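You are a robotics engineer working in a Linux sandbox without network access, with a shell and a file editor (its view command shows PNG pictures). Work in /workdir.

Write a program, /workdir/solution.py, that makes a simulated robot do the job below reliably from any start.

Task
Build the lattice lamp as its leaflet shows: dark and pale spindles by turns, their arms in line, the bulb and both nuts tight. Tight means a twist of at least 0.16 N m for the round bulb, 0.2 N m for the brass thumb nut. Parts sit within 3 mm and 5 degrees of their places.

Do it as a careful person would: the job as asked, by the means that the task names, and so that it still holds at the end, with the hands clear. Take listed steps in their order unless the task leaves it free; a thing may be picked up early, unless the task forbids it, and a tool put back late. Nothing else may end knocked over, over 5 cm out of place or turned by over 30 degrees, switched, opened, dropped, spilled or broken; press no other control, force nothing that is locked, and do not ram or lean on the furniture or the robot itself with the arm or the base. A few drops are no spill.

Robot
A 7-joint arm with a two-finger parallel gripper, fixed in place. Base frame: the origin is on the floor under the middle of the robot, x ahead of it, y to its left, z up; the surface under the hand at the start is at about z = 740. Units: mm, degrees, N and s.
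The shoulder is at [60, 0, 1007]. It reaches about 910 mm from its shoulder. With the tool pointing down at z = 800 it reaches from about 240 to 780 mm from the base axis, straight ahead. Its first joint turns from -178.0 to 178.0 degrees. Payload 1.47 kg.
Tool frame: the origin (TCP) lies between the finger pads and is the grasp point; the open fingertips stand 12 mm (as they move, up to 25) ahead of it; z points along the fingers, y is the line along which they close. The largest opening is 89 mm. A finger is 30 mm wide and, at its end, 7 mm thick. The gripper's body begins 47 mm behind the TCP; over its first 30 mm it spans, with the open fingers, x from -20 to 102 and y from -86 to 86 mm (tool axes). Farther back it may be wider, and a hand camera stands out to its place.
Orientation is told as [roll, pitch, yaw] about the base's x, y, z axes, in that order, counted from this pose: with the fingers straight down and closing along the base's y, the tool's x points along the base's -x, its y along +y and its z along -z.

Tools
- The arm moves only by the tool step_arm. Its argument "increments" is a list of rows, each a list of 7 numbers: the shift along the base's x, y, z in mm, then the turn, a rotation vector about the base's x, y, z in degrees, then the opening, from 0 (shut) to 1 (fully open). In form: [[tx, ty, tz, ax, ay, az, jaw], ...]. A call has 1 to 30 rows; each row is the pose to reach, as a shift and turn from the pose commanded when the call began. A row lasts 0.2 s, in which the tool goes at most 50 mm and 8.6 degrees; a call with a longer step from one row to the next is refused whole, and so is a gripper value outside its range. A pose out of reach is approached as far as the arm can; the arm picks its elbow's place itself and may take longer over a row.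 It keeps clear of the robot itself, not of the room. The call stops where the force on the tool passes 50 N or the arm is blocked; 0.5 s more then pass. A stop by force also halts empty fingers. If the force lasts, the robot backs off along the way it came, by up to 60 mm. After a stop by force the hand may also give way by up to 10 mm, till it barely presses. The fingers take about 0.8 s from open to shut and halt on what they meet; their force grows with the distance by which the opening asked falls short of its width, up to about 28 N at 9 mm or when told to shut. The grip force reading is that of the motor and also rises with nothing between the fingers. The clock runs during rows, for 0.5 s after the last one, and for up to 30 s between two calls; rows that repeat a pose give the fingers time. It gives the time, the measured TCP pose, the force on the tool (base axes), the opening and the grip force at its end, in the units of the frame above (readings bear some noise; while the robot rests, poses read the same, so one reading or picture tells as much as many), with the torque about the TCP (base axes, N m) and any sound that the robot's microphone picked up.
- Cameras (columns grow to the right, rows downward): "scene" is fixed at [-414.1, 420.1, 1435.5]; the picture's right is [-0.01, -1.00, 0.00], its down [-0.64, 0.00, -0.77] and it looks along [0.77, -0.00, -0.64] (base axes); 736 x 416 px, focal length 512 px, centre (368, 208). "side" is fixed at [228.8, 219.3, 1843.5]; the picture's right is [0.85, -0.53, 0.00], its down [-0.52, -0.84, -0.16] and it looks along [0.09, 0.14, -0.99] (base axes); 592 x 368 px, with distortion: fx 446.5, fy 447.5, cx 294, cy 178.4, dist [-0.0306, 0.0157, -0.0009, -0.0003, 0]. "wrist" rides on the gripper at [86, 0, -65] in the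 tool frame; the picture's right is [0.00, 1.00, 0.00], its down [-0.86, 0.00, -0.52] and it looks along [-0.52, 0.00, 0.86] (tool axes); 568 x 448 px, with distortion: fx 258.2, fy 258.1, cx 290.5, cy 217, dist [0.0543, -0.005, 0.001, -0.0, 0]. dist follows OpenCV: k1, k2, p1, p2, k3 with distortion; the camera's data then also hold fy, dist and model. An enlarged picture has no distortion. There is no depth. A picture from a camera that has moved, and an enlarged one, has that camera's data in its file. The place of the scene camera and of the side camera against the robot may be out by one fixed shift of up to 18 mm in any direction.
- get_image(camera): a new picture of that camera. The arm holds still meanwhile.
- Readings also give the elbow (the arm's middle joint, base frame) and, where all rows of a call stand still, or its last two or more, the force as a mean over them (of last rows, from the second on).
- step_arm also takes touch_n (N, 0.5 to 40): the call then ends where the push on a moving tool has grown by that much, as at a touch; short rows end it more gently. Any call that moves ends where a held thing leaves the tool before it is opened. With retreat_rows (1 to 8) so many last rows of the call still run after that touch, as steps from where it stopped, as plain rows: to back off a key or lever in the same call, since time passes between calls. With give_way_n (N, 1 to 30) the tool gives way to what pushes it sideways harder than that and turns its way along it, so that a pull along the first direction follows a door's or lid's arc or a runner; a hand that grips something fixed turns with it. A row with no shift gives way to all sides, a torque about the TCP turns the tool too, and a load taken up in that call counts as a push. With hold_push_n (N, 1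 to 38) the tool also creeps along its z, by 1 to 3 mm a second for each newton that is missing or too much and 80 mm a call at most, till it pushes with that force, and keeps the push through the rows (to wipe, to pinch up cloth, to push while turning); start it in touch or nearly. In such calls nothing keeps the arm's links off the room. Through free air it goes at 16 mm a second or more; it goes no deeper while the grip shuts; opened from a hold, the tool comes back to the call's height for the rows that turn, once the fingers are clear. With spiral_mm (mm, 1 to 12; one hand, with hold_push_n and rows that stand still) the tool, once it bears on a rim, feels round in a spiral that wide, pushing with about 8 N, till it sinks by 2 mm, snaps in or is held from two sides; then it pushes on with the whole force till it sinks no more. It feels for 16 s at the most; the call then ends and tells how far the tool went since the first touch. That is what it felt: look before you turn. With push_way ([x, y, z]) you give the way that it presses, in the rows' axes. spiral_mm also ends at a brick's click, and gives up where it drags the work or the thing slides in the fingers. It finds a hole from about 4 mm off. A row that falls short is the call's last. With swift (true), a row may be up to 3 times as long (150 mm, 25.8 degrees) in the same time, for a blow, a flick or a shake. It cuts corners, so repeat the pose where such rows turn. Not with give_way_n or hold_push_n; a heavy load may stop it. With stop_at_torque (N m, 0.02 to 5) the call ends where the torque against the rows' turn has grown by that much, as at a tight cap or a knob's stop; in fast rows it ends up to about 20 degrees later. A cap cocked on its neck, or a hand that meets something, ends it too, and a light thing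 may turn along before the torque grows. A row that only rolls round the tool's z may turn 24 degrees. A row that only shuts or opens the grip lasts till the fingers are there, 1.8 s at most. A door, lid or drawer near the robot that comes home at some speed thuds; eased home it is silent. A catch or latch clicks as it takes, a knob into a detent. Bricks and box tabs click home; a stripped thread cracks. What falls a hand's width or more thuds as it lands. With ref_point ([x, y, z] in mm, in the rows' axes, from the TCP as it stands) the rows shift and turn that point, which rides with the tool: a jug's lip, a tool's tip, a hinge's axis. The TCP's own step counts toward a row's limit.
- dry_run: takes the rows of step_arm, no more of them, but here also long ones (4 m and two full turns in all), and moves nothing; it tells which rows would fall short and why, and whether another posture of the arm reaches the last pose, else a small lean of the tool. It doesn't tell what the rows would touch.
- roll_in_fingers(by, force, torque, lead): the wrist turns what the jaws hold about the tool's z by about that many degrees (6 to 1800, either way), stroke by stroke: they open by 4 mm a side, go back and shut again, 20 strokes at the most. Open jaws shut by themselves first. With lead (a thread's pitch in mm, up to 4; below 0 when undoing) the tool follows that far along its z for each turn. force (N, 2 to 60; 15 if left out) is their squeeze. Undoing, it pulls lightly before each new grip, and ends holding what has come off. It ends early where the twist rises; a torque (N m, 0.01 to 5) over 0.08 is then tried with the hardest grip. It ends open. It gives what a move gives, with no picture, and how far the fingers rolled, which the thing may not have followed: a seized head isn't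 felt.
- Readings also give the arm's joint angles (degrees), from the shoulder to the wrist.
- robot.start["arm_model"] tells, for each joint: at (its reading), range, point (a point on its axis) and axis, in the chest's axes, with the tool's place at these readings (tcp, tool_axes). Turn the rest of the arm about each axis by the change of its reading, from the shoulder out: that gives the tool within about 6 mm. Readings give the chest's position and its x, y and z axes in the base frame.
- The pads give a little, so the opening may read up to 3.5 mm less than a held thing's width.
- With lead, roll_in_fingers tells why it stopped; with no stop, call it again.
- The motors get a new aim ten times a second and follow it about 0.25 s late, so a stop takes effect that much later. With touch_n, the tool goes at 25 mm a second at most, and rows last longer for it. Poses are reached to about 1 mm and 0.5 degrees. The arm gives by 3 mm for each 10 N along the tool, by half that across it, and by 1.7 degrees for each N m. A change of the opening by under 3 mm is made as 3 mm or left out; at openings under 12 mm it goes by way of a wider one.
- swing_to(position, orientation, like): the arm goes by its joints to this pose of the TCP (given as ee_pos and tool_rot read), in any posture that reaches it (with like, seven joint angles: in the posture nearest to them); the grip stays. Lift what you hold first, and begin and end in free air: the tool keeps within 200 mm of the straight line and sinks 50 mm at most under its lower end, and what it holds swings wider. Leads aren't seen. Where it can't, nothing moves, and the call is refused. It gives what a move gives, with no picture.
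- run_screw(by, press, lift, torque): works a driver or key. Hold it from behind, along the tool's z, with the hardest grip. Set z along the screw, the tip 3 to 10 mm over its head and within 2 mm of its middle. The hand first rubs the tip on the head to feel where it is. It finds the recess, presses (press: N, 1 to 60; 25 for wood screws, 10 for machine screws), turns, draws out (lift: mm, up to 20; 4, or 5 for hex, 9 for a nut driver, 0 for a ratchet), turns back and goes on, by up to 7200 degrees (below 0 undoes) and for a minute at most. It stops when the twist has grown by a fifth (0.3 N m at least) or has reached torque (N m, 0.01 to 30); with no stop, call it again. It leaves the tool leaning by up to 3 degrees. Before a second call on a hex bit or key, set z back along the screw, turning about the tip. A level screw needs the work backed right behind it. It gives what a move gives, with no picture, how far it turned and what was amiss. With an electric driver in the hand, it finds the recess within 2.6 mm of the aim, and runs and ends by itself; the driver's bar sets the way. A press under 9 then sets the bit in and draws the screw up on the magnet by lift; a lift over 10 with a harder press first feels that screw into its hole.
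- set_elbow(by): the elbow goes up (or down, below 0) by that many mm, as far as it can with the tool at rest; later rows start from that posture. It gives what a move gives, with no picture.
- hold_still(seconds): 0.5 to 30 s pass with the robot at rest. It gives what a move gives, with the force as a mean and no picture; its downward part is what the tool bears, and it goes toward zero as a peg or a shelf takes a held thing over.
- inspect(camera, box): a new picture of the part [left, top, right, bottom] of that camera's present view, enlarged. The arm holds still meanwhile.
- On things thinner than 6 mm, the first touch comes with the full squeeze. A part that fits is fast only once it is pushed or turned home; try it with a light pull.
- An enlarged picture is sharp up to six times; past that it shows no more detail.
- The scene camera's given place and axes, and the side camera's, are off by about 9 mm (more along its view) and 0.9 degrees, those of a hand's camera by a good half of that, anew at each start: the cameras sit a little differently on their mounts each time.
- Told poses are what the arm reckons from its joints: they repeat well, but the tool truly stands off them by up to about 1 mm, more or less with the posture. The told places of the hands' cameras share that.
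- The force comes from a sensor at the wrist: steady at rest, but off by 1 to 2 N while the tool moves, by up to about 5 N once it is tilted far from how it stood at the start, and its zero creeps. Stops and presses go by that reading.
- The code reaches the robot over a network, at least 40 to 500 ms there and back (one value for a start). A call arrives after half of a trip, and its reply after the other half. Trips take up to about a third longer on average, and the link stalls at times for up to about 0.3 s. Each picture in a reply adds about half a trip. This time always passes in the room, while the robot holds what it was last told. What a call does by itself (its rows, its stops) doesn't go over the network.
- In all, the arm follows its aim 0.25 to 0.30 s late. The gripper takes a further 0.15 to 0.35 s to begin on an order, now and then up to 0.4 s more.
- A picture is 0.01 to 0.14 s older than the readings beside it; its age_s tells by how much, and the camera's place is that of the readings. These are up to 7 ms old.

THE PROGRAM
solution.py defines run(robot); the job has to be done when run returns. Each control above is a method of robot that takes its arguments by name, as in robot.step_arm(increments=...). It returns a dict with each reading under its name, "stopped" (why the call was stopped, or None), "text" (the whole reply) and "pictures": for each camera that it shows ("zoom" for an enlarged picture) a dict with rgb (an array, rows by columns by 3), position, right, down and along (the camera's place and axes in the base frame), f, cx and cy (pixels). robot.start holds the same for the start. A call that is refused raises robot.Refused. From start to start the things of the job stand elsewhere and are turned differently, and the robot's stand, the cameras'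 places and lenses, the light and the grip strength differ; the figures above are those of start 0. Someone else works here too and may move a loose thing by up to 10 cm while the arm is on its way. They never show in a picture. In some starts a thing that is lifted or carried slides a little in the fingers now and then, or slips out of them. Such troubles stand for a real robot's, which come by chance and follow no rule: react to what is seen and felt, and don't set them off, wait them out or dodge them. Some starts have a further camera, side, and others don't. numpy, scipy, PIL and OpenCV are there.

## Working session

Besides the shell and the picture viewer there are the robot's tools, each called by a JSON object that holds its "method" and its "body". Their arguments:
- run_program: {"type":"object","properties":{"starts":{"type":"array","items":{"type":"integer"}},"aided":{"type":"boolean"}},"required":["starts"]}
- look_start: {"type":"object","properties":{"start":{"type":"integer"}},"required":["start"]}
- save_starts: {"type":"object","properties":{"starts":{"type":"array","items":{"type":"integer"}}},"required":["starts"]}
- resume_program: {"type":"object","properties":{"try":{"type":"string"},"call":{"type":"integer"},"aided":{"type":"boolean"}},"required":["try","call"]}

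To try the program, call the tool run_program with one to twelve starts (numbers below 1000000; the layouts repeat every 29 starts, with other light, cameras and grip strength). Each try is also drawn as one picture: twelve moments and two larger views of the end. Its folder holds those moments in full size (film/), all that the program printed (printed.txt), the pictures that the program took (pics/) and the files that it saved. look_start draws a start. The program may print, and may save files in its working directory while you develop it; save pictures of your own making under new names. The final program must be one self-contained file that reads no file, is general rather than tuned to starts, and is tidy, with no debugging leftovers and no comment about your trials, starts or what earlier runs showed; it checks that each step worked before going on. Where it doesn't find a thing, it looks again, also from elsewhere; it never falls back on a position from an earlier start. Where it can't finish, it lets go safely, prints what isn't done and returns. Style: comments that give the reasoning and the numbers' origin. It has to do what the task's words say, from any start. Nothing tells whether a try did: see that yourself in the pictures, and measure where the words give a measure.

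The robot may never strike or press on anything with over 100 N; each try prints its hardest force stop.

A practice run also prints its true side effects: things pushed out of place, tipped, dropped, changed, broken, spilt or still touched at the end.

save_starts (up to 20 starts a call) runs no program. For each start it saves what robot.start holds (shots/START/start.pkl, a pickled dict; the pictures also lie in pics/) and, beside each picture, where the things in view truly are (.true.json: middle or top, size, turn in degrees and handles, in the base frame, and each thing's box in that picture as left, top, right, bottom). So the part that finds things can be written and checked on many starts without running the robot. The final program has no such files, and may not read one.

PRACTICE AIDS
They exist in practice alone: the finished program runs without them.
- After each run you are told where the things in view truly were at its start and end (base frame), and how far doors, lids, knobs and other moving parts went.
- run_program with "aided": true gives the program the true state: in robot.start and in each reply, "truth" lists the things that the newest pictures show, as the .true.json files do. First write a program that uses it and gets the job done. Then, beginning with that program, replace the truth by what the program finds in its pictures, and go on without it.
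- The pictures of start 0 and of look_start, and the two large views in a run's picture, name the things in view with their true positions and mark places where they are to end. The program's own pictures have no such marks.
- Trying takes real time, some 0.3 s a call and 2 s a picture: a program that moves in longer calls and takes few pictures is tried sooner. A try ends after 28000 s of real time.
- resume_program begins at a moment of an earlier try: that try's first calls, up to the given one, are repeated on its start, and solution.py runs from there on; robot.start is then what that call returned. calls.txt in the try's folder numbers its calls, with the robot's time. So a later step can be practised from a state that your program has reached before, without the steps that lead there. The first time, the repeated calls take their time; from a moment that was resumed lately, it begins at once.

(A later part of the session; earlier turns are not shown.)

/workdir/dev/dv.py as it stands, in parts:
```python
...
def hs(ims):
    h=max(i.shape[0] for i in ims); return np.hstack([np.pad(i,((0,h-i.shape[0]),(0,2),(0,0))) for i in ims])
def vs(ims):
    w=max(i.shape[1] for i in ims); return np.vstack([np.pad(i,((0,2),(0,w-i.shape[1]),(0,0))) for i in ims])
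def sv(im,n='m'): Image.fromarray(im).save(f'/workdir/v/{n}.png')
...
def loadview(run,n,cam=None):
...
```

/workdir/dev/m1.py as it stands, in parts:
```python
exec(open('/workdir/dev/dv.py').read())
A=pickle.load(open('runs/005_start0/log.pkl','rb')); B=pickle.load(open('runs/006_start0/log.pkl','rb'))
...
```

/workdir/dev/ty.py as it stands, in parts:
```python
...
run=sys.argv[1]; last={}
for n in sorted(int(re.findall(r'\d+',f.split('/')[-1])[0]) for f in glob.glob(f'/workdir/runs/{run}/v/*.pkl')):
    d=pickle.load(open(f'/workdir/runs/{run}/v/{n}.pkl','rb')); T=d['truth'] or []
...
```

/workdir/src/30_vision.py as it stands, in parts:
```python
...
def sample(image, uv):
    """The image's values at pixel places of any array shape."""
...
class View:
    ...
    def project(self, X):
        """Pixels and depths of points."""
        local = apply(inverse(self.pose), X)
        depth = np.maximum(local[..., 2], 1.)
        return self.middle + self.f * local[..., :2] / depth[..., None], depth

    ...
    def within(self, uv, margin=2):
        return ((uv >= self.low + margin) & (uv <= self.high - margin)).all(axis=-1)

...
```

```bash
cd /workdir; grep -v '^  #\|^  +\|^refit\|^in hand\|^lowered\|^take\|^look\|^CHECKPOINT.*BUILD' runs/042_start1/log.txt | cut -c1-260 | awk '/DROPPED/{f=1} f' | head -48; ls runs/042_start1 runs/042_start1/film
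```

```text
PRINT DROPPED dark spindle [380.2, 505.9, 899.1]
PRINT lower spindle 5: the part slipped out
CHECKPOINT 226 RECOVER lower spindle 5 t 498.6
TRUTH [(' plinth', [445.0, 312.0, 845.0], 0), ('spindle', [224.0, 646.0, 791.0], 0), ('spindle', [258.0, 612.0, 791.0], 0), ('spindle', [356.0, 605.0, 780.0], 0), ('spindle', [386.0, 417.0, 749.0], 90), ('ed post', [299.0, 689.0, 771.0], 0), ('ed post', [538.0
recognise 7s missing {} gone []
+ dark spindle 0.27/0.58 [367.0, 381.6, 748.8, 90.0, 0.4, 151.5] TRUE [-0.1, 0.3, 0.2] tilt 90 vs 90.0 yaw -0.5
  rejected [('dark spindle', 0.04, [148.0, 639.0, 767.0]), ('dark spindle', 0.02, [411.0, 302.0, 802.0]), ('dark spindle', 0.02, [140.0, 656.0, 780.0])]
plan lower spindle 5 cost 2.5 tilt 20 final True take [263.3, 606.7, 810.8, 180.0, 20.0, -45.7] put [517.3, 342.0, 833.0, -180.0, 20.1, -123.4] 0.5s
plan lower spindle 5 cost -0.3 tilt 20 final True take [263.7, 606.8, 810.5, -180.0, 20.1, -45.1] put [517.3, 342.0, 833.0, -180.0, 20.1, -123.4] 0.0s
judge 276 lower spindle 5 True 0.85/530 [0.3, 0.8, -0.6, -0.1, -0.1, 0.2] TRUE [0.0, -0.6, 0.5] tilt 0 vs 0.1 yaw 0.1
plan lower spindle 1 cost 2.1 tilt 20 final True take [229.4, 640.7, 810.8, 180.0, 20.0, -44.8] put [445.6, 234.5, 832.7, 180.0, 20.0, 56.7] 0.4s
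plan lower spindle 1 cost -0.6 tilt 20 final True take [229.6, 640.9, 810.5, -179.9, 20.1, -45.0] put [445.6, 234.5, 832.7, 180.0, 20.0, 56.7] 0.0s
judge 305 lower spindle 1 True 0.83/528 [-0.1, -0.4, -0.3, 0.1, 0.0, -0.0] TRUE [0.3, 0.6, 0.5] tilt 0 vs 0.1 yaw 0.2
plan lower spindle 4 cost 2.5 tilt 0 final True take [725.7, -11.1, 795.1, -180.0, -0.0, 87.9] put [501.0, 318.1, 828.0, -180.0, 0.0, -123.2] 0.2s
plan lower spindle 4 cost -0.1 tilt 0 final True take [725.8, -11.0, 795.3, 180.0, 0.0, 87.5] put [501.0, 318.1, 828.0, -180.0, 0.0, -123.2] 0.0s
judge 334 lower spindle 4 True 0.81/503 [-0.6, -1.2, 1.5, 0.3, -0.4, -0.0] TRUE [0.6, 1.7, -1.4] tilt 0 vs 0.5 yaw -0.6
plan lower spindle 3 cost 3.2 tilt -10 final True take [357.1, 602.0, 800.8, -180.0, -10.0, 98.6] put [479.2, 285.4, 833.5, -180.0, -10.1, 56.7] 0.3s
plan lower spindle 3 cost 0.3 tilt -10 final True take [357.2, 602.1, 800.7, 180.0, -9.9, 98.3] put [479.2, 285.4, 833.5, -180.0, -10.1, 56.7] 0.0s
judge 363 lower spindle 3 True 0.81/439 [-0.0, -0.1, 0.0, -0.0, -0.0, -0.4] TRUE [-0.3, 0.3, 0.1] tilt 0 vs 0.1 yaw 0.8
plan lower spindle 2 cost 1.9 tilt 0 final True take [608.2, 113.3, 806.1, -180.0, 0.0, 133.8] put [461.5, 257.6, 827.8, -180.0, -0.0, 56.7] 0.2s
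plan lower spindle 2 cost -0.6 tilt 0 final True take [608.1, 113.4, 806.2, -180.0, 0.1, 135.4] put [461.5, 257.6, 827.8, -180.0, -0.0, 56.7] 0.0s
judge 391 lower spindle 2 True 0.82/337 [0.5, 0.4, 1.0, -0.7, 0.4, 0.8] TRUE [-0.6, -0.1, -0.7] tilt 0 vs 0.8 yaw -0.5
judge 403 lower spindle 2 True 0.66/715 [0.1, -0.0, -0.0, 0.0, -0.1, 0.4] TRUE [-0.3, 0.3, 0.3] tilt 0 vs 0.1 yaw -0.1
judge 403 lower spindle 3 True 0.58/756 [-0.2, -0.1, -0.0, 0.1, -0.1, -0.1] TRUE [0.2, 0.3, 0.3] tilt 0 vs 0.2 yaw 0.4
judge 403 lower spindle 4 True 0.63/740 [0.2, 0.4, 0.1, -0.0, -0.1, -0.1] TRUE [0.1, 0.7, 0.2] tilt 0 vs 0.1 yaw -0.6
judge 403 lower spindle 1 True 0.63/692 [0.1, -0.2, 0.0, -0.0, -0.1, 0.5] TRUE [0.5, 0.6, 0.3] tilt 0 vs 0.2 yaw -0.2
judge 403 lower spindle 5 True 0.57/753 [0.1, 0.5, -0.1, 0.0, 0.0, 1.2] TRUE [0.4, 0.5, 0.2] tilt 0 vs 0.1 yaw -0.9
judge 403 lower right post True 0.65/611 [0.3, -0.3, 0.4, -0.2, -0.2, -0.0] TRUE [0.3, 0.5, -0.3] tilt 0 vs 0.3
judge 403 lower left post True 0.71/530 [0.3, 0.5, 0.3, 0.2, -0.1, -0.0] TRUE [0.3, -0.1, 0.0] tilt 0 vs 0.2
plan middle rail cost 1.6 tilt -15 final True take [134.4, 347.4, 771.1, 180.0, -15.0, -40.0] put [485.6, 294.9, 874.8, -180.0, -15.0, 56.7] 0.1s
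plan middle rail cost -0.9 tilt -15 final True take [134.8, 347.9, 771.4, -180.0, -15.0, -40.1] put [485.6, 294.9, 874.8, -180.0, -15.0, 56.7] 0.0s
judge 431 middle rail True 0.68/373 [0.3, 0.4, 0.6, 0.1, 0.0, -0.1] TRUE [-0.3, -0.3, -0.4] tilt 0 vs 0.2 yaw 0.4
plan upper left post cost 0.2 tilt 0 final True take [114.0, 664.6, 793.0, -180.0, -0.0, 60.0] put [424.5, 201.7, 916.7, -180.0, -0.0, 56.7] 0.2s
plan upper left post cost -2.3 tilt 0 final True take [114.2, 664.5, 793.5, 180.0, -0.0, 60.0] put [424.5, 201.7, 916.7, -180.0, -0.0, 56.7] 0.1s
judge 459 upper left post True 0.84/589 [0.5, 0.3, 1.0, 0.0, 0.2, -0.0] TRUE [-0.2, 0.2, -0.8] tilt 0 vs 0.1
plan upper right post cost 0.3 tilt -10 final True take [298.8, 688.7, 792.9, 180.0, -10.0, 60.0] put [536.7, 372.5, 916.7, -180.0, -10.1, 56.8] 0.1s
plan upper right post cost -2.3 tilt -10 final True take [298.8, 688.6, 793.5, -180.0, -10.1, 60.0] put [536.7, 372.5, 916.7, -180.0, -10.1, 56.8] 0.1s
judge 487 upper right post True 0.81/588 [-0.1, 0.3, 0.9, -0.2, 0.2, -0.0] TRUE [0.2, 0.3, -0.8] tilt 0 vs 0.2
plan upper spindle 5 cost 0.7 tilt -10 final True take [643.9, 77.7, 805.9, 180.0, -10.0, 138.0] put [518.5, 345.3, 909.6, -180.0, -10.0, 56.8] 0.1s
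plan upper spindle 5 cost -1.8 tilt -10 final True take [643.8, 77.4, 806.1, -180.0, -10.0, 134.9] put [518.5, 345.3, 909.6, -180.0, -10.0, 56.8] 0.0s
judge 517 upper spindle 5 True 0.82/276 [-0.3, -0.5, -0.3, -0.7, 0.3, -0.9] TRUE [0.3, 0.9, 0.5] tilt 0 vs 0.7 yaw 1.2
plan upper spindle 1 cost 1.0 tilt 10 final True take [484.3, 147.6, 794.8, 180.0, 10.0, -76.1] put [442.4, 229.4, 909.5, -180.0, 10.0, 56.7] 0.1s
plan upper spindle 1 cost -1.5 tilt 10 final True take [484.9, 146.9, 795.1, -180.0, 10.1, -76.6] put [442.4, 229.4, 909.5, -180.0, 10.0, 56.7] 0.0s
judge 546 upper spindle 1 True 0.85/539 [0.1, 0.7, 0.8, -0.2, 0.0, 0.1] TRUE [-0.4, -0.8, -0.5] tilt 0 vs 0.2 yaw 0.1
plan upper spindle 4 cost 6.0 tilt -15 final False take [160.9, 765.5, 819.5, -180.0, -15.0, 83.5] put [326.2, 543.1, 830.5, 180.0, -15.0, 105.0] 0.3s
plan upper spindle 4 cost 3.5 tilt -15 final False take [160.9, 765.6, 819.6, 179.9, -14.9, 86.1] put [257.7, 611.3, 830.6, 180.0, -15.0, 45.0] 0.2s
PRINT DROPPED dark spindle [161.0, 764.9, 868.0]
PRINT upper spindle 4: the part slipped out
runs/042_start1:
calls.txt
ck
film
film.png
log.txt
pics
printed.txt
solution.py
v

runs/042_start1/film:
00_0s.png
01_52s.png
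02_183s.png
03_373s.png
04_579s.png
05_1088s.png
06_1342s.png
07_1832s.png
08_2254s.png
09_2777s.png
10_3810s.png
11_4139s.png
```

```bash
cd /workdir; grep -v '^  #\|^  +\|^refit\|^in hand\|^lowered\|^take\|^look\|^CHECKPOINT.*BUILD' runs/042_start1/log.txt | cut -c1-330 | awk '/upper spindle 4: the part slipped/{f=1} f' | head -50
```

```text
PRINT upper spindle 4: the part slipped out
CHECKPOINT 561 RECOVER upper spindle 4 t 1107.0
TRUTH [('spindle', [160.0, 766.0, 780.0], 0)]
recognise 7s missing {} gone []
+ dark spindle 0.32/0.69 [160.8, 766.4, 740.4, 0.0, -0.0, -4.5] TRUE [-0.7, -0.4, -0.4] tilt 0 vs 0.1 yaw 0.5
  rejected [('dark spindle', 0.02, [161.0, 766.0, 769.0]), ('dark spindle', 0.02, [103.0, 944.0, 770.0]), ('dark spindle', 0.02, [92.0, 948.0, 769.0])]
plan upper spindle 4 cost 6.0 tilt -15 final False take [160.7, 765.6, 819.9, 180.0, -15.0, 85.5] put [326.2, 543.1, 830.5, 180.0, -15.0, 105.0] 0.3s
plan upper spindle 4 cost 3.5 tilt -15 final False take [160.4, 765.6, 819.8, 179.8, -15.0, 86.0] put [257.7, 611.3, 830.6, 180.0, -15.0, 45.0] 0.2s
plan upper spindle 4 cost 0.3 tilt 0 final True take [258.5, 612.1, 806.1, -180.0, -0.0, 135.1] put [500.6, 317.4, 909.8, -180.0, -0.1, 56.7] 0.2s
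plan upper spindle 4 cost -2.2 tilt 0 final True take [257.7, 612.7, 805.9, 180.0, 0.0, 135.6] put [500.6, 317.4, 909.8, -180.0, -0.1, 56.7] 0.0s
judge 639 upper spindle 4 True 0.85/336 [-0.5, -0.8, -0.8, -0.3, 0.3, -0.4] TRUE [0.2, 1.2, 1.1] tilt 0 vs 0.4 yaw 0.6
plan upper spindle 3 cost 0.2 tilt 0 final True take [520.8, 118.9, 795.2, 180.0, -0.0, 41.6] put [480.5, 287.5, 909.8, -180.0, -0.1, 56.7] 0.0s
plan upper spindle 3 cost -2.3 tilt 0 final True take [521.2, 119.0, 795.1, 180.0, -0.0, 41.1] put [480.5, 287.5, 909.8, -180.0, -0.1, 56.7] 0.0s
PRINT DROPPED pale spindle [480.6, 287.2, 946.6]
PRINT upper spindle 3: the part slipped out
CHECKPOINT 660 RECOVER upper spindle 3 t 1278.9
TRUTH [(' plinth', [445.0, 312.0, 845.0], 0), ('spindle', [490.0, 316.0, 897.0], 18), ('spindle', [442.0, 228.0, 813.0], 0), ('spindle', [520.0, 348.0, 813.0], 0), ('spindle', [481.0, 288.0, 813.0], 0), ('spindle', [476.0, 281.0, 897.0], 14), ('spindle', [461.0, 258.0, 813.0], 0), ('spindle', [513.0, 345.0, 897.0], 14), ('spindl
judge 678 upper spindle 4 False 0.27/956 [-1.0, -0.4, 0.1, -0.5, 0.5, -1.9] TRUE [-9.9, -2.3, 1.8] tilt 18 vs 0.7 yaw 18.3
judge 678 upper spindle 1 False 0.15/948 [-0.5, -0.3, 3.3, 0.5, -0.1, -1.6] TRUE [34.9, 52.9, -1.4] tilt 14 vs 0.5 yaw 55.9
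judge 678 upper spindle 5 False 0.27/948 [-0.8, -0.1, -0.2, -1.6, 1.5, 2.5] TRUE [-6.9, -3.6, 2.0] tilt 14 vs 2.2 yaw -6.2
judge 678 upper right post True 0.67/791 [0.3, 0.2, 0.1, 0.1, -0.3, -0.0] TRUE [0.2, -0.7, -0.3] tilt 0 vs 0.3
judge 678 upper left post True 0.69/782 [0.2, -0.2, 0.1, -0.2, -0.2, -0.0] TRUE [0.2, 0.0, -0.2] tilt 0 vs 0.3
judge 678 upper spindle 3 False 0.23/944 [-0.2, -0.8, 2.5, -1.9, 0.8, -2.5] TRUE [-4.9, -6.8, -0.6] tilt 14 vs 2.0 yaw 56.8
recognise 24s missing {'dark spindle': 1, 'pale spindle': 3} gone []
  rejected [('dark spindle', 0.02, [675.0, 417.0, 761.0]), ('dark spindle', 0.01, [392.0, 53.0, 780.0]), ('dark spindle', 0.01, [279.0, 130.0, 748.0])]
recognise 5s missing {'dark spindle': 1, 'pale spindle': 3} gone []
  rejected [('dark spindle', 0.05, [551.0, 337.0, 780.0]), ('dark spindle', 0.02, [538.0, 422.0, 780.0]), ('dark spindle', 0.02, [593.0, 315.0, 763.0])]
recognise 6s missing {'dark spindle': 1, 'pale spindle': 3} gone []
  rejected [('dark spindle', 0.03, [407.0, 185.0, 802.0]), ('pale spindle', 0.01, [408.0, 44.0, 780.0]), ('dark spindle', 0.01, [355.0, 59.0, 780.0])]
recognise 6s missing {'dark spindle': 1, 'pale spindle': 3} gone []
  rejected [('dark spindle', 0.04, [403.0, 215.0, 802.0]), ('pale spindle', 0.03, [386.0, 69.0, 769.0]), ('dark spindle', 0.02, [392.0, 196.0, 802.0])]
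recognise 26s missing {'dark spindle': 1, 'pale spindle': 2} gone []
+ pale spindle 0.07/0.33 [457.7, 1.7, 770.0, 92.2, 1.1, -134.3] TRUE [31.9, 228.4, 44.5] tilt 0 vs 87.8 yaw 12.3
  rejected [('dark spindle', 0.03, [140.0, 984.0, 780.0]), ('dark spindle', 0.03, [101.0, 952.0, 780.0]), ('dark spindle', 0.03, [137.0, 997.0, 760.0])]
recognise 6s missing {'dark spindle': 1, 'pale spindle': 2} gone []
  rejected [('dark spindle', 0.02, [66.0, 926.0, 758.0]), ('dark spindle', 0.02, [49.0, 902.0, 761.0]), ('dark spindle', 0.02, [40.0, 900.0, 780.0])]
recognise 7s missing {'dark spindle': 1, 'pale spindle': 2} gone []
  rejected [('dark spindle', 0.01, [-72.0, 777.0, 780.0]), ('dark spindle', 0.01, [-184.0, 668.0, 748.0]), ('dark spindle', 0.01, [-43.0, 807.0, 769.0])]
recognise 5s missing {'dark spindle': 1, 'pale spindle': 2} gone []
  rejected [('dark spindle', 0.02, [-105.0, 749.0, 748.0]), ('dark spindle', 0.02, [-106.0, 761.0, 780.0]), ('dark spindle', 0.01, [37.0, 892.0, 769.0])]
plan upper spindle 5 cost 9.2 tilt -60 final False take [448.0, 10.7, 791.7, -178.8, 27.8, -43.7] put [619.4, 94.2, 818.7, 180.0, -60.0, 120.0] 0.2s
PRINT upper spindle 5: the part is not where it was
CHECKPOINT 867 RECOVER upper spindle 5 t 1735.5
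TRUTH [('spindle', [442.0, 228.0, 813.0], 0), ('ed post', [425.0, 202.0, 813.0], 0), ('ed post', [424.0, 202.0, 895.0], 0)]
recognise 8s missing {'dark spindle': 1, 'pale spindle': 3} gone []
  rejected [('pale spindle', 0.05, [429.0, 29.0, 768.0]), ('pale spindle', 0.03, [387.0, 65.0, 768.0]), ('dark spindle', 0.02, [588.0, 216.0, 759.0])]
recognise 8s missing {'dark spindle': 1, 'pale spindle': 3} gone []
  rejected [('pale spindle', 0.03, [425.0, 34.0, 768.0]), ('pale spindle', 0.03, [388.0, 65.0, 768.0]), ('dark spindle', 0.01, [389.0, 52.0, 780.0])]
recognise 5s missing {'dark spindle': 1, 'pale spindle': 3} gone []
  rejected [('dark spindle', 0.02, [549.0, 339.0, 802.0]), ('dark spindle', 0.01, [454.0, 200.0, 802.0]), ('dark spindle', 0.01, [508.0, 275.0, 780.0])]
```

View /workdir/runs/042_start1/film.png

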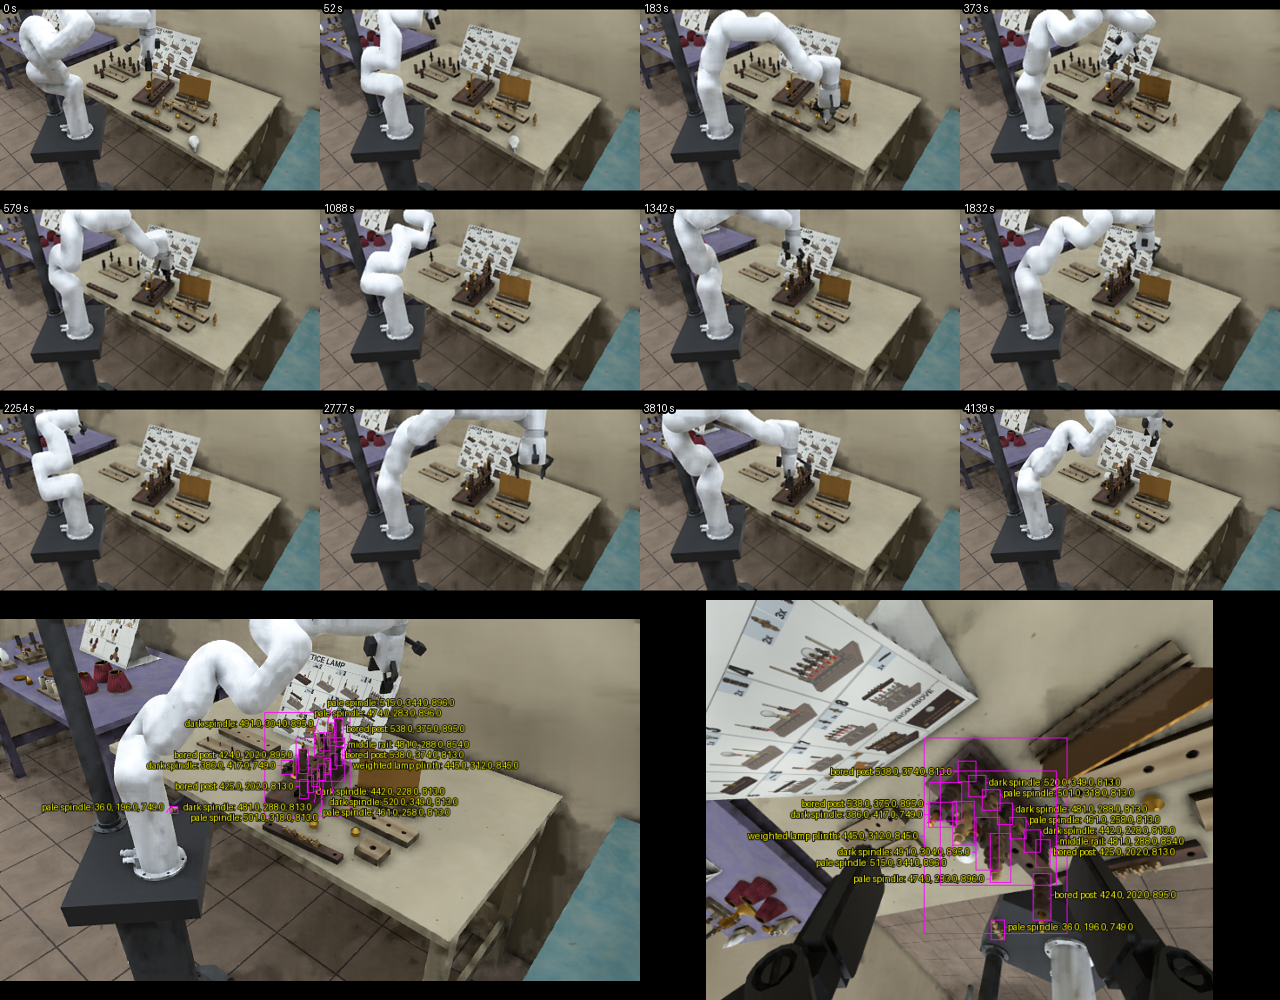

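```bash
cd /workdir; for f in $(ls runs/0[23]*/log.txt runs/040*/log.txt); do grep -n 'slipped out' $f | while IFS=: read n rest; do echo "== $f $rest"; sed -n "$((n-4)),$((n-1))p" $f | cut -c1-150; sed -n "$n,$((n+400))p" $f | grep -m2 '^+' | cut -c1-120; done; done 2>/dev/null | head -150
```

```text
== runs/022_start10/log.txt PRINT upper spindle 4: the part slipped out
  #552 3x[0,0,30,0,0,0,0] -> [379.2,673.7,842.8] F[0.3,0.5,-0.3] T[-0.05,0.03,0.05] w18.0  
take 548 0.86/893 [-0.1, 0.1, 0.1, 0.0, -0.0, 0.2] TRUE [0.3, -1.2, 48.4] tilt 0 vs 0.1 yaw -0.2 w 18.0
  #553 5x[-12.7,-27.6,141.1,-0.1,0.1,0,0] -> [366.6,646.5,984.9] F[0.7,0.5,-0.2] T[-0.05,0.09,0.06] w18.0  
  #554 12x[156.8,-361.5,0,-0,-0.2,-89.3,0] -> [482.9,499.8,985.4] F[0.5,0.2,-0.2] T[-0.01,0.06,0.03] w0.0 j[32,27,19,83,5,58,-47] stopped in row 6: th
+ dark spindle 0.26/0.60 [543.7, 446.1, 749.2, 90.0, -0.3, -147.2] TRUE [0.0, -0.7, -0.2] tilt 90 vs 90.0 yaw 0.2
== runs/029_start8/log.txt PRINT lower spindle 5: the part slipped out
  #332 3x[0,0,30,0,0,0,0] -> [318.3,539.9,859.1] F[0.2,-0.8,0.1] T[0.1,0.01,0.03] w17.9  
take 328 0.86/1092 [0.1, -0.1, -0.1, -0.0, 0.0, -0.0] TRUE [2.0, 0.1, 51.8] tilt 0 vs 0.3 yaw 0.1 w 17.9
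  #333 3x[0.4,-0.2,100.8,0.1,0.1,-0,0] -> [318,539.9,959.4] F[0.5,-0.8,-0.2] T[0.09,0.04,0.02] w17.5  
  #334 13x[241.7,-402.9,0,0.3,0.1,3,0] -> [346.6,519.1,958.9] F[0.1,-0.7,0] T[0.09,0,0.02] w0.0 j[42,36,39,75,-38,88,-53] stopped in row 1: the held t
+ dark spindle 0.29/0.62 [280.9, 548.6, 748.3, 90.0, 0.3, -177.2] TRUE [1.1, 0.4, 0.7] tilt 90 vs 90.0 yaw 0.2
== runs/031_start12/log.txt PRINT middle rail: the part slipped out
  #346 11x[0,0,-50,0,0,0,0.5]{'touch_n': 6.0} -> [318.2,290.6,771.8] F[-0.2,-0.5,0] T[0.06,-0.02,0] w40.7 j[17,17,35,134,-25,48,164] 
  #349 1x[0,0,0,0,0,0,0] -> [318.2,290.8,772] F[-0.3,-0.4,0.2] T[0.02,-0.01,0] w27.9  
  #351 5x[0,0,20,0,0,0,0]{'touch_n': 12.0} -> [318.2,290.6,791.2] F[0.1,-0.3,-0.1] T[0.02,0.03,-0.01] w0.0  stopped in row 5: the held thing left the 
take 348 0.74/662 [-0.0, 0.1, 0.0, -0.0, 0.0, 0.0] TRUE [-0.6, -0.3, -0.0] tilt 0 vs 0.1 yaw 0.1 w 0.0
+ middle rail 0.43/0.76 [318.3, 299.3, 739.9, 0.0, 0.0, 88.0] TRUE [-0.3, -0.3, 0.1] tilt 0 vs 0.0 yaw 0.0
+ middle rail 0.39/0.72 [333.5, 347.6, 739.8, -0.0, -0.0, 80.9] TRUE [-0.5, 0.4, 0.2] tilt 0 vs 0.0 yaw 0.1
== runs/031_start12/log.txt PRINT middle rail: the part slipped out
  #400 4x[0,0,20,0,0,0,0]{'touch_n': 12.0} -> [318.1,290.4,791.3] F[-0.4,-0.4,-1] T[0.03,-0.02,0.01] w27.9  
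  #401 3x[0,0,30,0,0,0,0] -> [317.6,290.2,821.2] F[0,-0.4,-0.8] T[0.04,0.02,-0.01] w27.9  
take 397 0.76/662 [0.0, -0.0, 0.1, -0.0, 0.0, 0.0] TRUE [-0.2, -0.1, 49.8] tilt 0 vs 0.1 yaw 0.1 w 27.9
  #402 8x[21.2,23.5,328.9,15,-0.5,0,0] -> [338.8,314.4,1150.5] F[-0.1,-0.4,-0.3] T[0.04,-0.01,0] w0.0  stopped in row 8: the held thing left the tool;
+ middle rail 0.39/0.72 [333.5, 347.6, 739.8, -0.0, -0.0, 80.9] TRUE [-0.5, 0.4, 0.2] tilt 0 vs 0.0 yaw 0.1
+ pale spindle 0.18/0.75 [487.3, -569.1, 740.0, -0.0, -0.1, -6.0] TRUE [-0.2, 0.0, 0.0] tilt 0 vs 0.1 yaw -0.0
== runs/031_start12/log.txt PRINT upper spindle 3: the part slipped out
  #688 1x[0,0,0,0,0,0,0] -> [485,-567.9,794.7] F[-0.5,-0.2,0.2] T[0,-0.05,0.01] w18.1  
  #690 5x[0,0,20,0,0,0,0]{'touch_n': 12.0} -> [484.9,-567.7,814.8] F[-0.3,-0.1,-0.2] T[0,-0.03,0.01] w18.1  
  #691 2x[0,0,30,0,0,0,0] -> [484.8,-567.5,845] F[-0.3,0.1,-0.2] T[-0.03,-0.04,-0.01] w0.0  stopped in row 2: the held thing left the tool; the comman
take 687 0.87/945 [-0.1, 0.0, -0.0, -0.0, 0.1, -0.0] TRUE [-0.8, -1.0, 0.1] tilt 0 vs 0.2 yaw -0.0 w 0.0
+ pale spindle 0.18/0.75 [487.3, -569.1, 740.0, -0.0, -0.1, -6.0] TRUE [-0.2, 0.0, 0.0] tilt 0 vs 0.1 yaw -0.0
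+ nut 0.57/0.78 [345.7, -340.3, 740.1, 0.0, -0.0, -0.0] 
== runs/034_start13/log.txt PRINT upper spindle 2: the part slipped out
  #662 4x[0,0,20,0,0,0,0]{'touch_n': 12.0} -> [236.7,740.1,814] F[-0.3,-1.1,1.4] T[0.12,0.02,0.05] w17.9  
  #663 2x[0,0,30,0,0,0,0] -> [236.3,739.6,843.7] F[-0.3,-0.8,0.9] T[0.09,0.01,0.03] w17.9  
take 659 0.87/906 [-0.0, -0.1, -0.1, -0.0, 0.0, -0.1] TRUE [-0.9, -0.8, 50.3] tilt 0 vs 0.1 yaw 0.2 w 17.9
  #664 5x[-3.2,-12.1,141.6,-0.1,0.1,-0,0] -> [233.1,728.3,986.1] F[-0.3,-1,1.7] T[0.09,0.04,0.05] w0.0  stopped in row 5: the held thing left the tool
+ dark spindle 0.20/0.62 [237.5, 730.7, 739.9, 0.0, -0.0, 33.8] TRUE [0.5, -0.6, 0.1] tilt 0 vs 0.0 yaw 1.2
== runs/034_start16/log.txt PRINT upper right post: the part slipped out
  #393 3x[0,0,30,0,0,0,0] -> [415.4,234.7,822.3] F[-1.2,0.3,0.3] T[-0.01,-0.17,0.02] w24.0  
take 389 0.94/988 [-0.4, -0.1, -0.3, -0.0, 0.0, 0.0] TRUE [-1.5, 0.1, 50.5] tilt 90 vs 90.0 w 24.0
  #394 6x[-0.9,0.5,194.7,0.1,0.2,0.1,0] -> [414.9,234.8,1017.2] F[-0.8,0.4,-0.1] T[-0.02,-0.1,0.02] w24.0  
  #395 19x[45.7,-475.2,0,62.1,-72.3,56.1,0] -> [500,52.5,1016.9] F[-0.9,-0.6,-0.8] T[0.15,-0.04,-0.11] w0.0 j[-8,17,0,91,25,104,-43] stopped in row 8:
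+ panel 0.10/0.65 [636.3, -365.8, 753.7, 1.3, 0.6, 87.0] 
+ nut 0.49/0.72 [359.4, -125.1, 740.0, 0.0, 0.0, 0.0] 
== runs/036_start40/log.txt PRINT top rail: the part slipped out
  #736 10x[0,0,-50,0,0,0,0.5]{'touch_n': 6.0} -> [402.2,182.1,768.2] F[0.1,-0.4,-0.7] T[0.06,0.01,-0.02] w41.2 j[15,8,12,146,-5,26,68] 
  #739 1x[0,0,0,0,0,0,0] -> [402.1,182,768.2] F[-0.7,-0.7,0.7] T[0.08,0.01,-0.02] w27.9  
  #741 5x[0,0,20,0,0,0,0]{'touch_n': 12.0} -> [401.6,181.9,788.1] F[-0.1,-0.4,-0.9] T[0.14,0.03,-0.04] w9.9  stopped in row 5: the held thing left the
take 738 0.77/1029 [-0.1, 0.0, -0.0, 0.0, 0.0, 0.0]  w 9.9
+ top rail 0.35/0.63 [400.3, 182.2, 739.9, -0.0, 0.0, 143.4] 
== runs/036_start45/log.txt PRINT upper right post: the part slipped out
  #420 2x[0,0,30,0,0,0,0] -> [415.6,234.6,822.4] F[-0.1,0,-1.9] T[0,0.12,-0.02] w24.0  
take 416 0.93/935 [-0.3, -0.2, -0.1, -0.0, 0.1, 0.1] TRUE [-0.2, 0.0, 49.4] tilt 90 vs 89.9 w 24.0
  #421 2x[-0.2,-0.1,50.5,-0.1,-0.1,0.1,0] -> [415.7,234.1,872.7] F[-0.3,0,-2.6] T[-0.01,0.16,0.01] w24.0  
  #422 28x[45.2,-475.4,143.9,62.3,-71.9,56.6,0] -> [488.3,98,885.8] F[-0.3,-1.1,-2.2] T[0.24,0.11,-0.1] w0.0 j[-7,22,10,104,19,84,-32] stopped in row 
+ post 0.42/0.73 [385.9, 171.4, 751.5, -0.3, 75.1, -15.0] TRUE [0.1, 0.2, -0.6] tilt 75 vs 75.1
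+ dark spindle 0.29/0.75 [621.2, 359.7, 739.9, -0.0, -0.0, 16.7] TRUE [0.8, -0.7, 0.1] tilt 0 vs 0.0 yaw 0.3
== runs/038_start24/log.txt PRINT lower left post: the part slipped out
  #114 3x[0,0,30,0,0,0,0] -> [170.9,526.9,853.1] F[-0.2,-0.8,-0.4] T[0.06,0,-0.04] w24.1  
take 110 0.80/1149 [0.1, 0.2, 0.1, -0.1, 0.0, -0.2]  w 24.1
  #115 2x[-0.6,-0.2,38,-0.1,0,-0,0] -> [170.4,527.4,891.9] F[0,-0.1,-0.2] T[-0.01,0,0] w24.1  
  #116 27x[290.3,-339,124.5,0.2,0.2,33.7,0] -> [311.6,438.8,893.1] F[0,-0.2,0.1] T[0.03,0,0] w0.0 j[45,37,16,79,1,94,18] stopped in row 10: the held t
+ post 0.33/0.68 [288.0, 475.6, 750.9, -3.9, 63.0, 29.8] 
+ holder 0.41/0.69 [602.0, -78.4, 740.3, 0.0, -0.0, 119.2] 
```

```bash
cd /workdir; for s in 14 10; do echo == $s; grep -v '^  #\|^  +\|^refit\|^in hand\|^lowered\|^take\|^CHECKPOINT.*BUILD\|^judge.*True' runs/042_start$s/log.txt | cut -c1-210 | awk '/DROPPED/{f=1} f' | head -34; done
```

```text
== 14
PRINT DROPPED bulb [693.2, -102.9, 863.3]
PRINT bulb: the part slipped out
CHECKPOINT 83 RECOVER bulb t 128.8
TRUTH [('spindle', [678.0, 99.0, 791.0], 0), ('spindle', [717.0, 71.0, 791.0], 0), ('spindle', [756.0, 43.0, 791.0], 0), ('spindle', [794.0, 15.0, 791.0], 0)]
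recognise 1s missing {'bulb': 1} gone []
  rejected [('bulb', 0.04, [760.0, -143.0, 758.0]), ('bulb', 0.02, [745.0, -135.0, 784.0]), ('bulb', 0.01, [756.0, -118.0, 784.0])]
recognise 1s missing {'bulb': 1} gone []
  rejected [('bulb', 0.04, [762.0, -131.0, 758.0]), ('bulb', 0.02, [743.0, -137.0, 784.0])]
recognise 4s missing {} gone []
+ bulb 0.24/0.56 [804.2, -157.4, 745.0, -1.7, 70.4, 150.9] 
  rejected [('bulb', 0.01, [807.0, -354.0, 758.0]), ('bulb', 0.01, [844.0, -360.0, 784.0]), ('bulb', 0.01, [785.0, -335.0, 758.0])]
plan bulb cost 6.0 tilt 36 final False take [751.1, -130.1, 773.3, -179.3, -34.4, -27.9] put [693.4, -109.3, 811.2, 180.0, 36.0, -90.0] 0.1s
look 192 bulb 0.39/298 [-5.6, -7.4, 0.2, -0.3, 0.2, -11.2] 
PRINT bulb: the part is not where it was
CHECKPOINT 192 RECOVER bulb t 285.2
TRUTH [('spindle', [678.0, 99.0, 791.0], 0), ('spindle', [717.0, 71.0, 791.0], 0), ('spindle', [756.0, 43.0, 791.0], 0), ('spindle', [794.0, 15.0, 791.0], 0), ('spindle', [919.0, 1.0, 780.0], 0)]
recognise 1s missing {'bulb': 1} gone []
  rejected [('bulb', 0.13, [773.0, -135.0, 758.0]), ('bulb', 0.01, [748.0, -127.0, 784.0])]
recognise 1s missing {'bulb': 1} gone []
  rejected [('bulb', 0.04, [763.0, -144.0, 758.0]), ('bulb', 0.02, [752.0, -150.0, 784.0]), ('bulb', 0.02, [749.0, -117.0, 784.0])]
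recognise 3s missing {'bulb': 1} gone []
  rejected [('bulb', 0.21, [772.0, -141.0, 758.0]), ('bulb', 0.06, [746.0, -134.0, 784.0]), ('bulb', 0.01, [834.0, -358.0, 784.0])]
recognise 1s missing {'bulb': 1} gone []
  rejected [('bulb', 0.04, [765.0, -126.0, 758.0]), ('bulb', 0.02, [755.0, -117.0, 784.0]), ('bulb', 0.02, [755.0, -155.0, 784.0])]
recognise 1s missing {'bulb': 1} gone []
  rejected [('bulb', 0.0, [904.0, -307.0, 784.0]), ('bulb', 0.0, [931.0, -278.0, 758.0]), ('bulb', 0.0, [937.0, -242.0, 758.0])]
recognise 1s missing {'bulb': 1} gone []
  rejected [('bulb', 0.0, [702.0, 721.0, 758.0]), ('bulb', 0.0, [714.0, 726.0, 784.0])]
PRINT bulb: no such part is to be seen
CHECKPOINT 345 RECOVER bulb t 514.2
TRUTH [('spindle', [510.0, 541.0, 780.0], 0)]
recognise 2s missing {'bulb': 1} gone []
  rejected [('bulb', 0.0, [587.0, 827.0, 758.0]), ('bulb', 0.0, [607.0, 781.0, 758.0]), ('bulb', 0.0, [682.0, 689.0, 758.0])]
recognise 2s missing {'bulb': 1} gone []
== 10
PRINT DROPPED dark spindle [507.2, 394.6, 901.7]
PRINT lower spindle 3: the part slipped out
CHECKPOINT 311 RECOVER lower spindle 3 t 568.8
TRUTH [(' plinth', [583.0, 282.0, 845.0], 0), ('spindle', [544.0, 393.0, 758.0], 72), ('spindle', [607.0, 362.0, 813.0], 0), ('spindle', [501.0, 264.0, 813.0], 0), ('spindle', [581.0, 338.0, 813.0], 0), ('ed po
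recognise 10s missing {} gone []
+ dark spindle 0.24/0.60 [514.0, 417.0, 745.5, 71.6, -3.5, 52.7] TRUE [0.3, -0.4, -0.1] tilt 72 vs 71.6 yaw 0.3
  rejected [('dark spindle', 0.03, [439.0, 622.0, 761.0]), ('dark spindle', 0.03, [423.0, 199.0, 760.0]), ('dark spindle', 0.03, [393.0, 184.0, 748.0])]
plan lower spindle 3 cost 3.4 tilt -10 final True take [434.9, 620.8, 800.7, -180.0, -10.0, -4.2] put [551.2, 311.2, 834.0, -180.0, -10.1, 42.8] 0.3s
look 340 dark spindle 0.89/448 [0.2, -0.3, 0.4, 0.1, -0.1, -1.9] TRUE [-0.6, -1.2, -0.4] tilt 0 vs 0.2 yaw 0.1
plan lower spindle 3 cost 0.9 tilt -10 final True take [434.9, 620.5, 801.1, -179.9, -10.1, -6.1] put [551.2, 311.2, 834.0, -180.0, -10.1, 42.8] 0.0s
plan lower spindle 4 cost 1.9 tilt 0 final True take [661.9, -21.2, 795.1, 180.0, 0.0, -27.7] put [527.8, 289.0, 828.2, -180.0, -0.1, 42.7] 0.4s
look 368 pale spindle 0.90/503 [-0.0, -0.4, 0.4, 0.1, -0.1, 1.2] TRUE [-0.8, -0.3, -0.5] tilt 0 vs 0.1 yaw -0.5
plan lower spindle 4 cost -0.6 tilt 0 final True take [661.8, -21.7, 795.5, -179.9, -0.0, -26.5] put [527.8, 289.0, 828.2, -180.0, -0.1, 42.7] 0.0s
plan middle rail cost 1.6 tilt -15 final True take [180.0, 419.4, 771.1, -180.0, -15.0, -40.5] put [560.5, 319.2, 875.3, -180.0, -15.1, 42.7] 0.0s
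look 408 middle rail 0.61/394 [0.3, -0.5, 0.2, -0.0, -0.0, -0.1] TRUE [0.2, -0.5, -0.2] tilt 0 vs 0.0 yaw -0.4
plan middle rail cost -1.0 tilt -15 final True take [180.3, 418.9, 771.3, -180.0, -15.0, -40.6] put [560.5, 319.2, 875.3, -180.0, -15.1, 42.7] 0.0s
plan upper left post cost 0.2 tilt -10 final True take [230.5, 646.1, 792.8, -180.0, -10.0, 45.0] put [628.6, 382.0, 917.3, -180.0, -10.1, 42.7] 0.2s
look 437 post 0.92/604 [0.5, -0.0, 0.9, 0.1, -0.1, 0.1] TRUE [0.0, -1.1, -0.9] tilt 0 vs 0.1
plan upper left post cost -2.3 tilt -10 final True take [231.0, 645.9, 793.7, -180.0, -10.1, 45.1] put [628.6, 382.0, 917.3, -180.0, -10.1, 42.7] 0.1s
plan upper right post cost 0.2 tilt 0 final True take [172.8, 532.7, 804.9, -180.0, -0.0, 45.0] put [477.3, 242.8, 917.0, -180.0, -0.1, 42.8] 0.1s
look 465 post 0.92/620 [0.4, 0.2, 0.7, 0.1, -0.0, 0.0] TRUE [-0.2, -0.8, -0.7] tilt 0 vs 0.1
plan upper right post cost -2.3 tilt 0 final True take [173.3, 532.8, 805.7, -179.9, -0.1, 45.0] put [477.3, 242.8, 917.0, -180.0, -0.1, 42.8] 0.1s
PRINT DROPPED post [329.3, 444.6, 892.5]
PRINT upper right post: the part slipped out
CHECKPOINT 476 RECOVER upper right post t 844.1
TRUTH [('ed post', [261.0, 457.0, 763.0], 90)]
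recognise 6s missing {'post': 1} gone []
  rejected [('post', 0.19, [259.0, 457.0, 760.0]), ('post', 0.07, [409.0, 209.0, 760.0]), ('post', 0.04, [567.0, 398.0, 771.0])]
recognise 3s missing {'post': 1} gone []
  rejected [('post', 0.15, [260.0, 457.0, 761.0]), ('post', 0.04, [145.0, 346.0, 766.0]), ('post', 0.02, [269.0, 455.0, 783.0])]
recognise 4s missing {'post': 1} gone []
  rejected [('post', 0.02, [487.0, 284.0, 793.0]), ('post', 0.01, [471.0, 77.0, 771.0]), ('post', 0.01, [281.0, 207.0, 766.0])]
recognise 3s missing {'post': 1} gone []
  rejected [('post', 0.02, [520.0, 329.0, 771.0]), ('post', 0.02, [547.0, 355.0, 771.0]), ('post', 0.02, [698.0, 455.0, 771.0])]
```

```bash
cd /workdir; ls runs/042_start14/v | grep pkl | sed 's/.pkl//' | sort -n | tr '\n' ' ' | cut -c1-900; echo; cat > dev/t41.py <<'EOF'
exec(open('/workdir/dev/dv.py').read())
import os
run='042_start14'
ns=sorted(int(f[:-4]) for f in os.listdir(f'runs/{run}/v') if f.endswith('.pkl'))
ims=[]
for n in ns:
    if n<84: continue
    v=loadview(run,n); c=np.array([770,-137,760.])
    uv,d=v.project(c)
    if d<400 and v.within(uv,40) and v.f>300:
        # top-down rectification at z=760
        g=np.stack(np.meshgrid(np.arange(-80,80,.8),np.arange(80,-80,-.8)),-1); P=np.concatenate([g+c[:2],np.full(g.shape[:2]+(1,),760.)],-1)
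        im=sample(v.rgb,v.project(P)[0]).copy(); cv2.putText(im,str(n),(2,14),0,.5,(255,0,0),1); cv2.drawMarker(im,(100,100),(255,0,0),0,8); ims.append(im)
    if len(ims)==24: break
sv(vs([hs(ims[k:k+6]) for k in range(0,len(ims),6)]))
EOF
python3 dev/t41.py
```

```text
6 9 12 15 18 21 24 27 30 34 37 40 43 46 49 52 55 58 61 64 67 70 74 78 92 95 98 103 106 111 115 121 124 129 132 135 138 141 144 147 150 153 157 160 163 166 169 172 175 178 181 184 187 192 200 203 207 211 214 220 223 227 230 235 238 241 244 247 250 253 256 259 263 266 269 272 275 278 281 284 287 290 293 300 303 307 310 316 319 324 327 335 339 345 353 357 362 367 371 377 381 386 390 398 402 407 411 416 419 422 425 428 431 434 437 440 444 447 450 453 456 459 462 465 468 471 474 480 484 488 491 496 499 504 507 515 520 525 533 537 542 545 549 556 561 566 570 577 582 589 594 597 600 603 606 609 612 615 618 622 625 628 631 634 637 640 643 646 649 652 658 661 665 668 673 676 680 683 691 696 702 709 713 716 721 724 729 733 738 742 749 753 758 763 768 771 774 777 780 783 786 789 792 796 799 802 805 808 811 814 817 820 823 826 833 837 842 845 851 856 861 869 872 877 881 884 891 896 902 905 911 914 9
```

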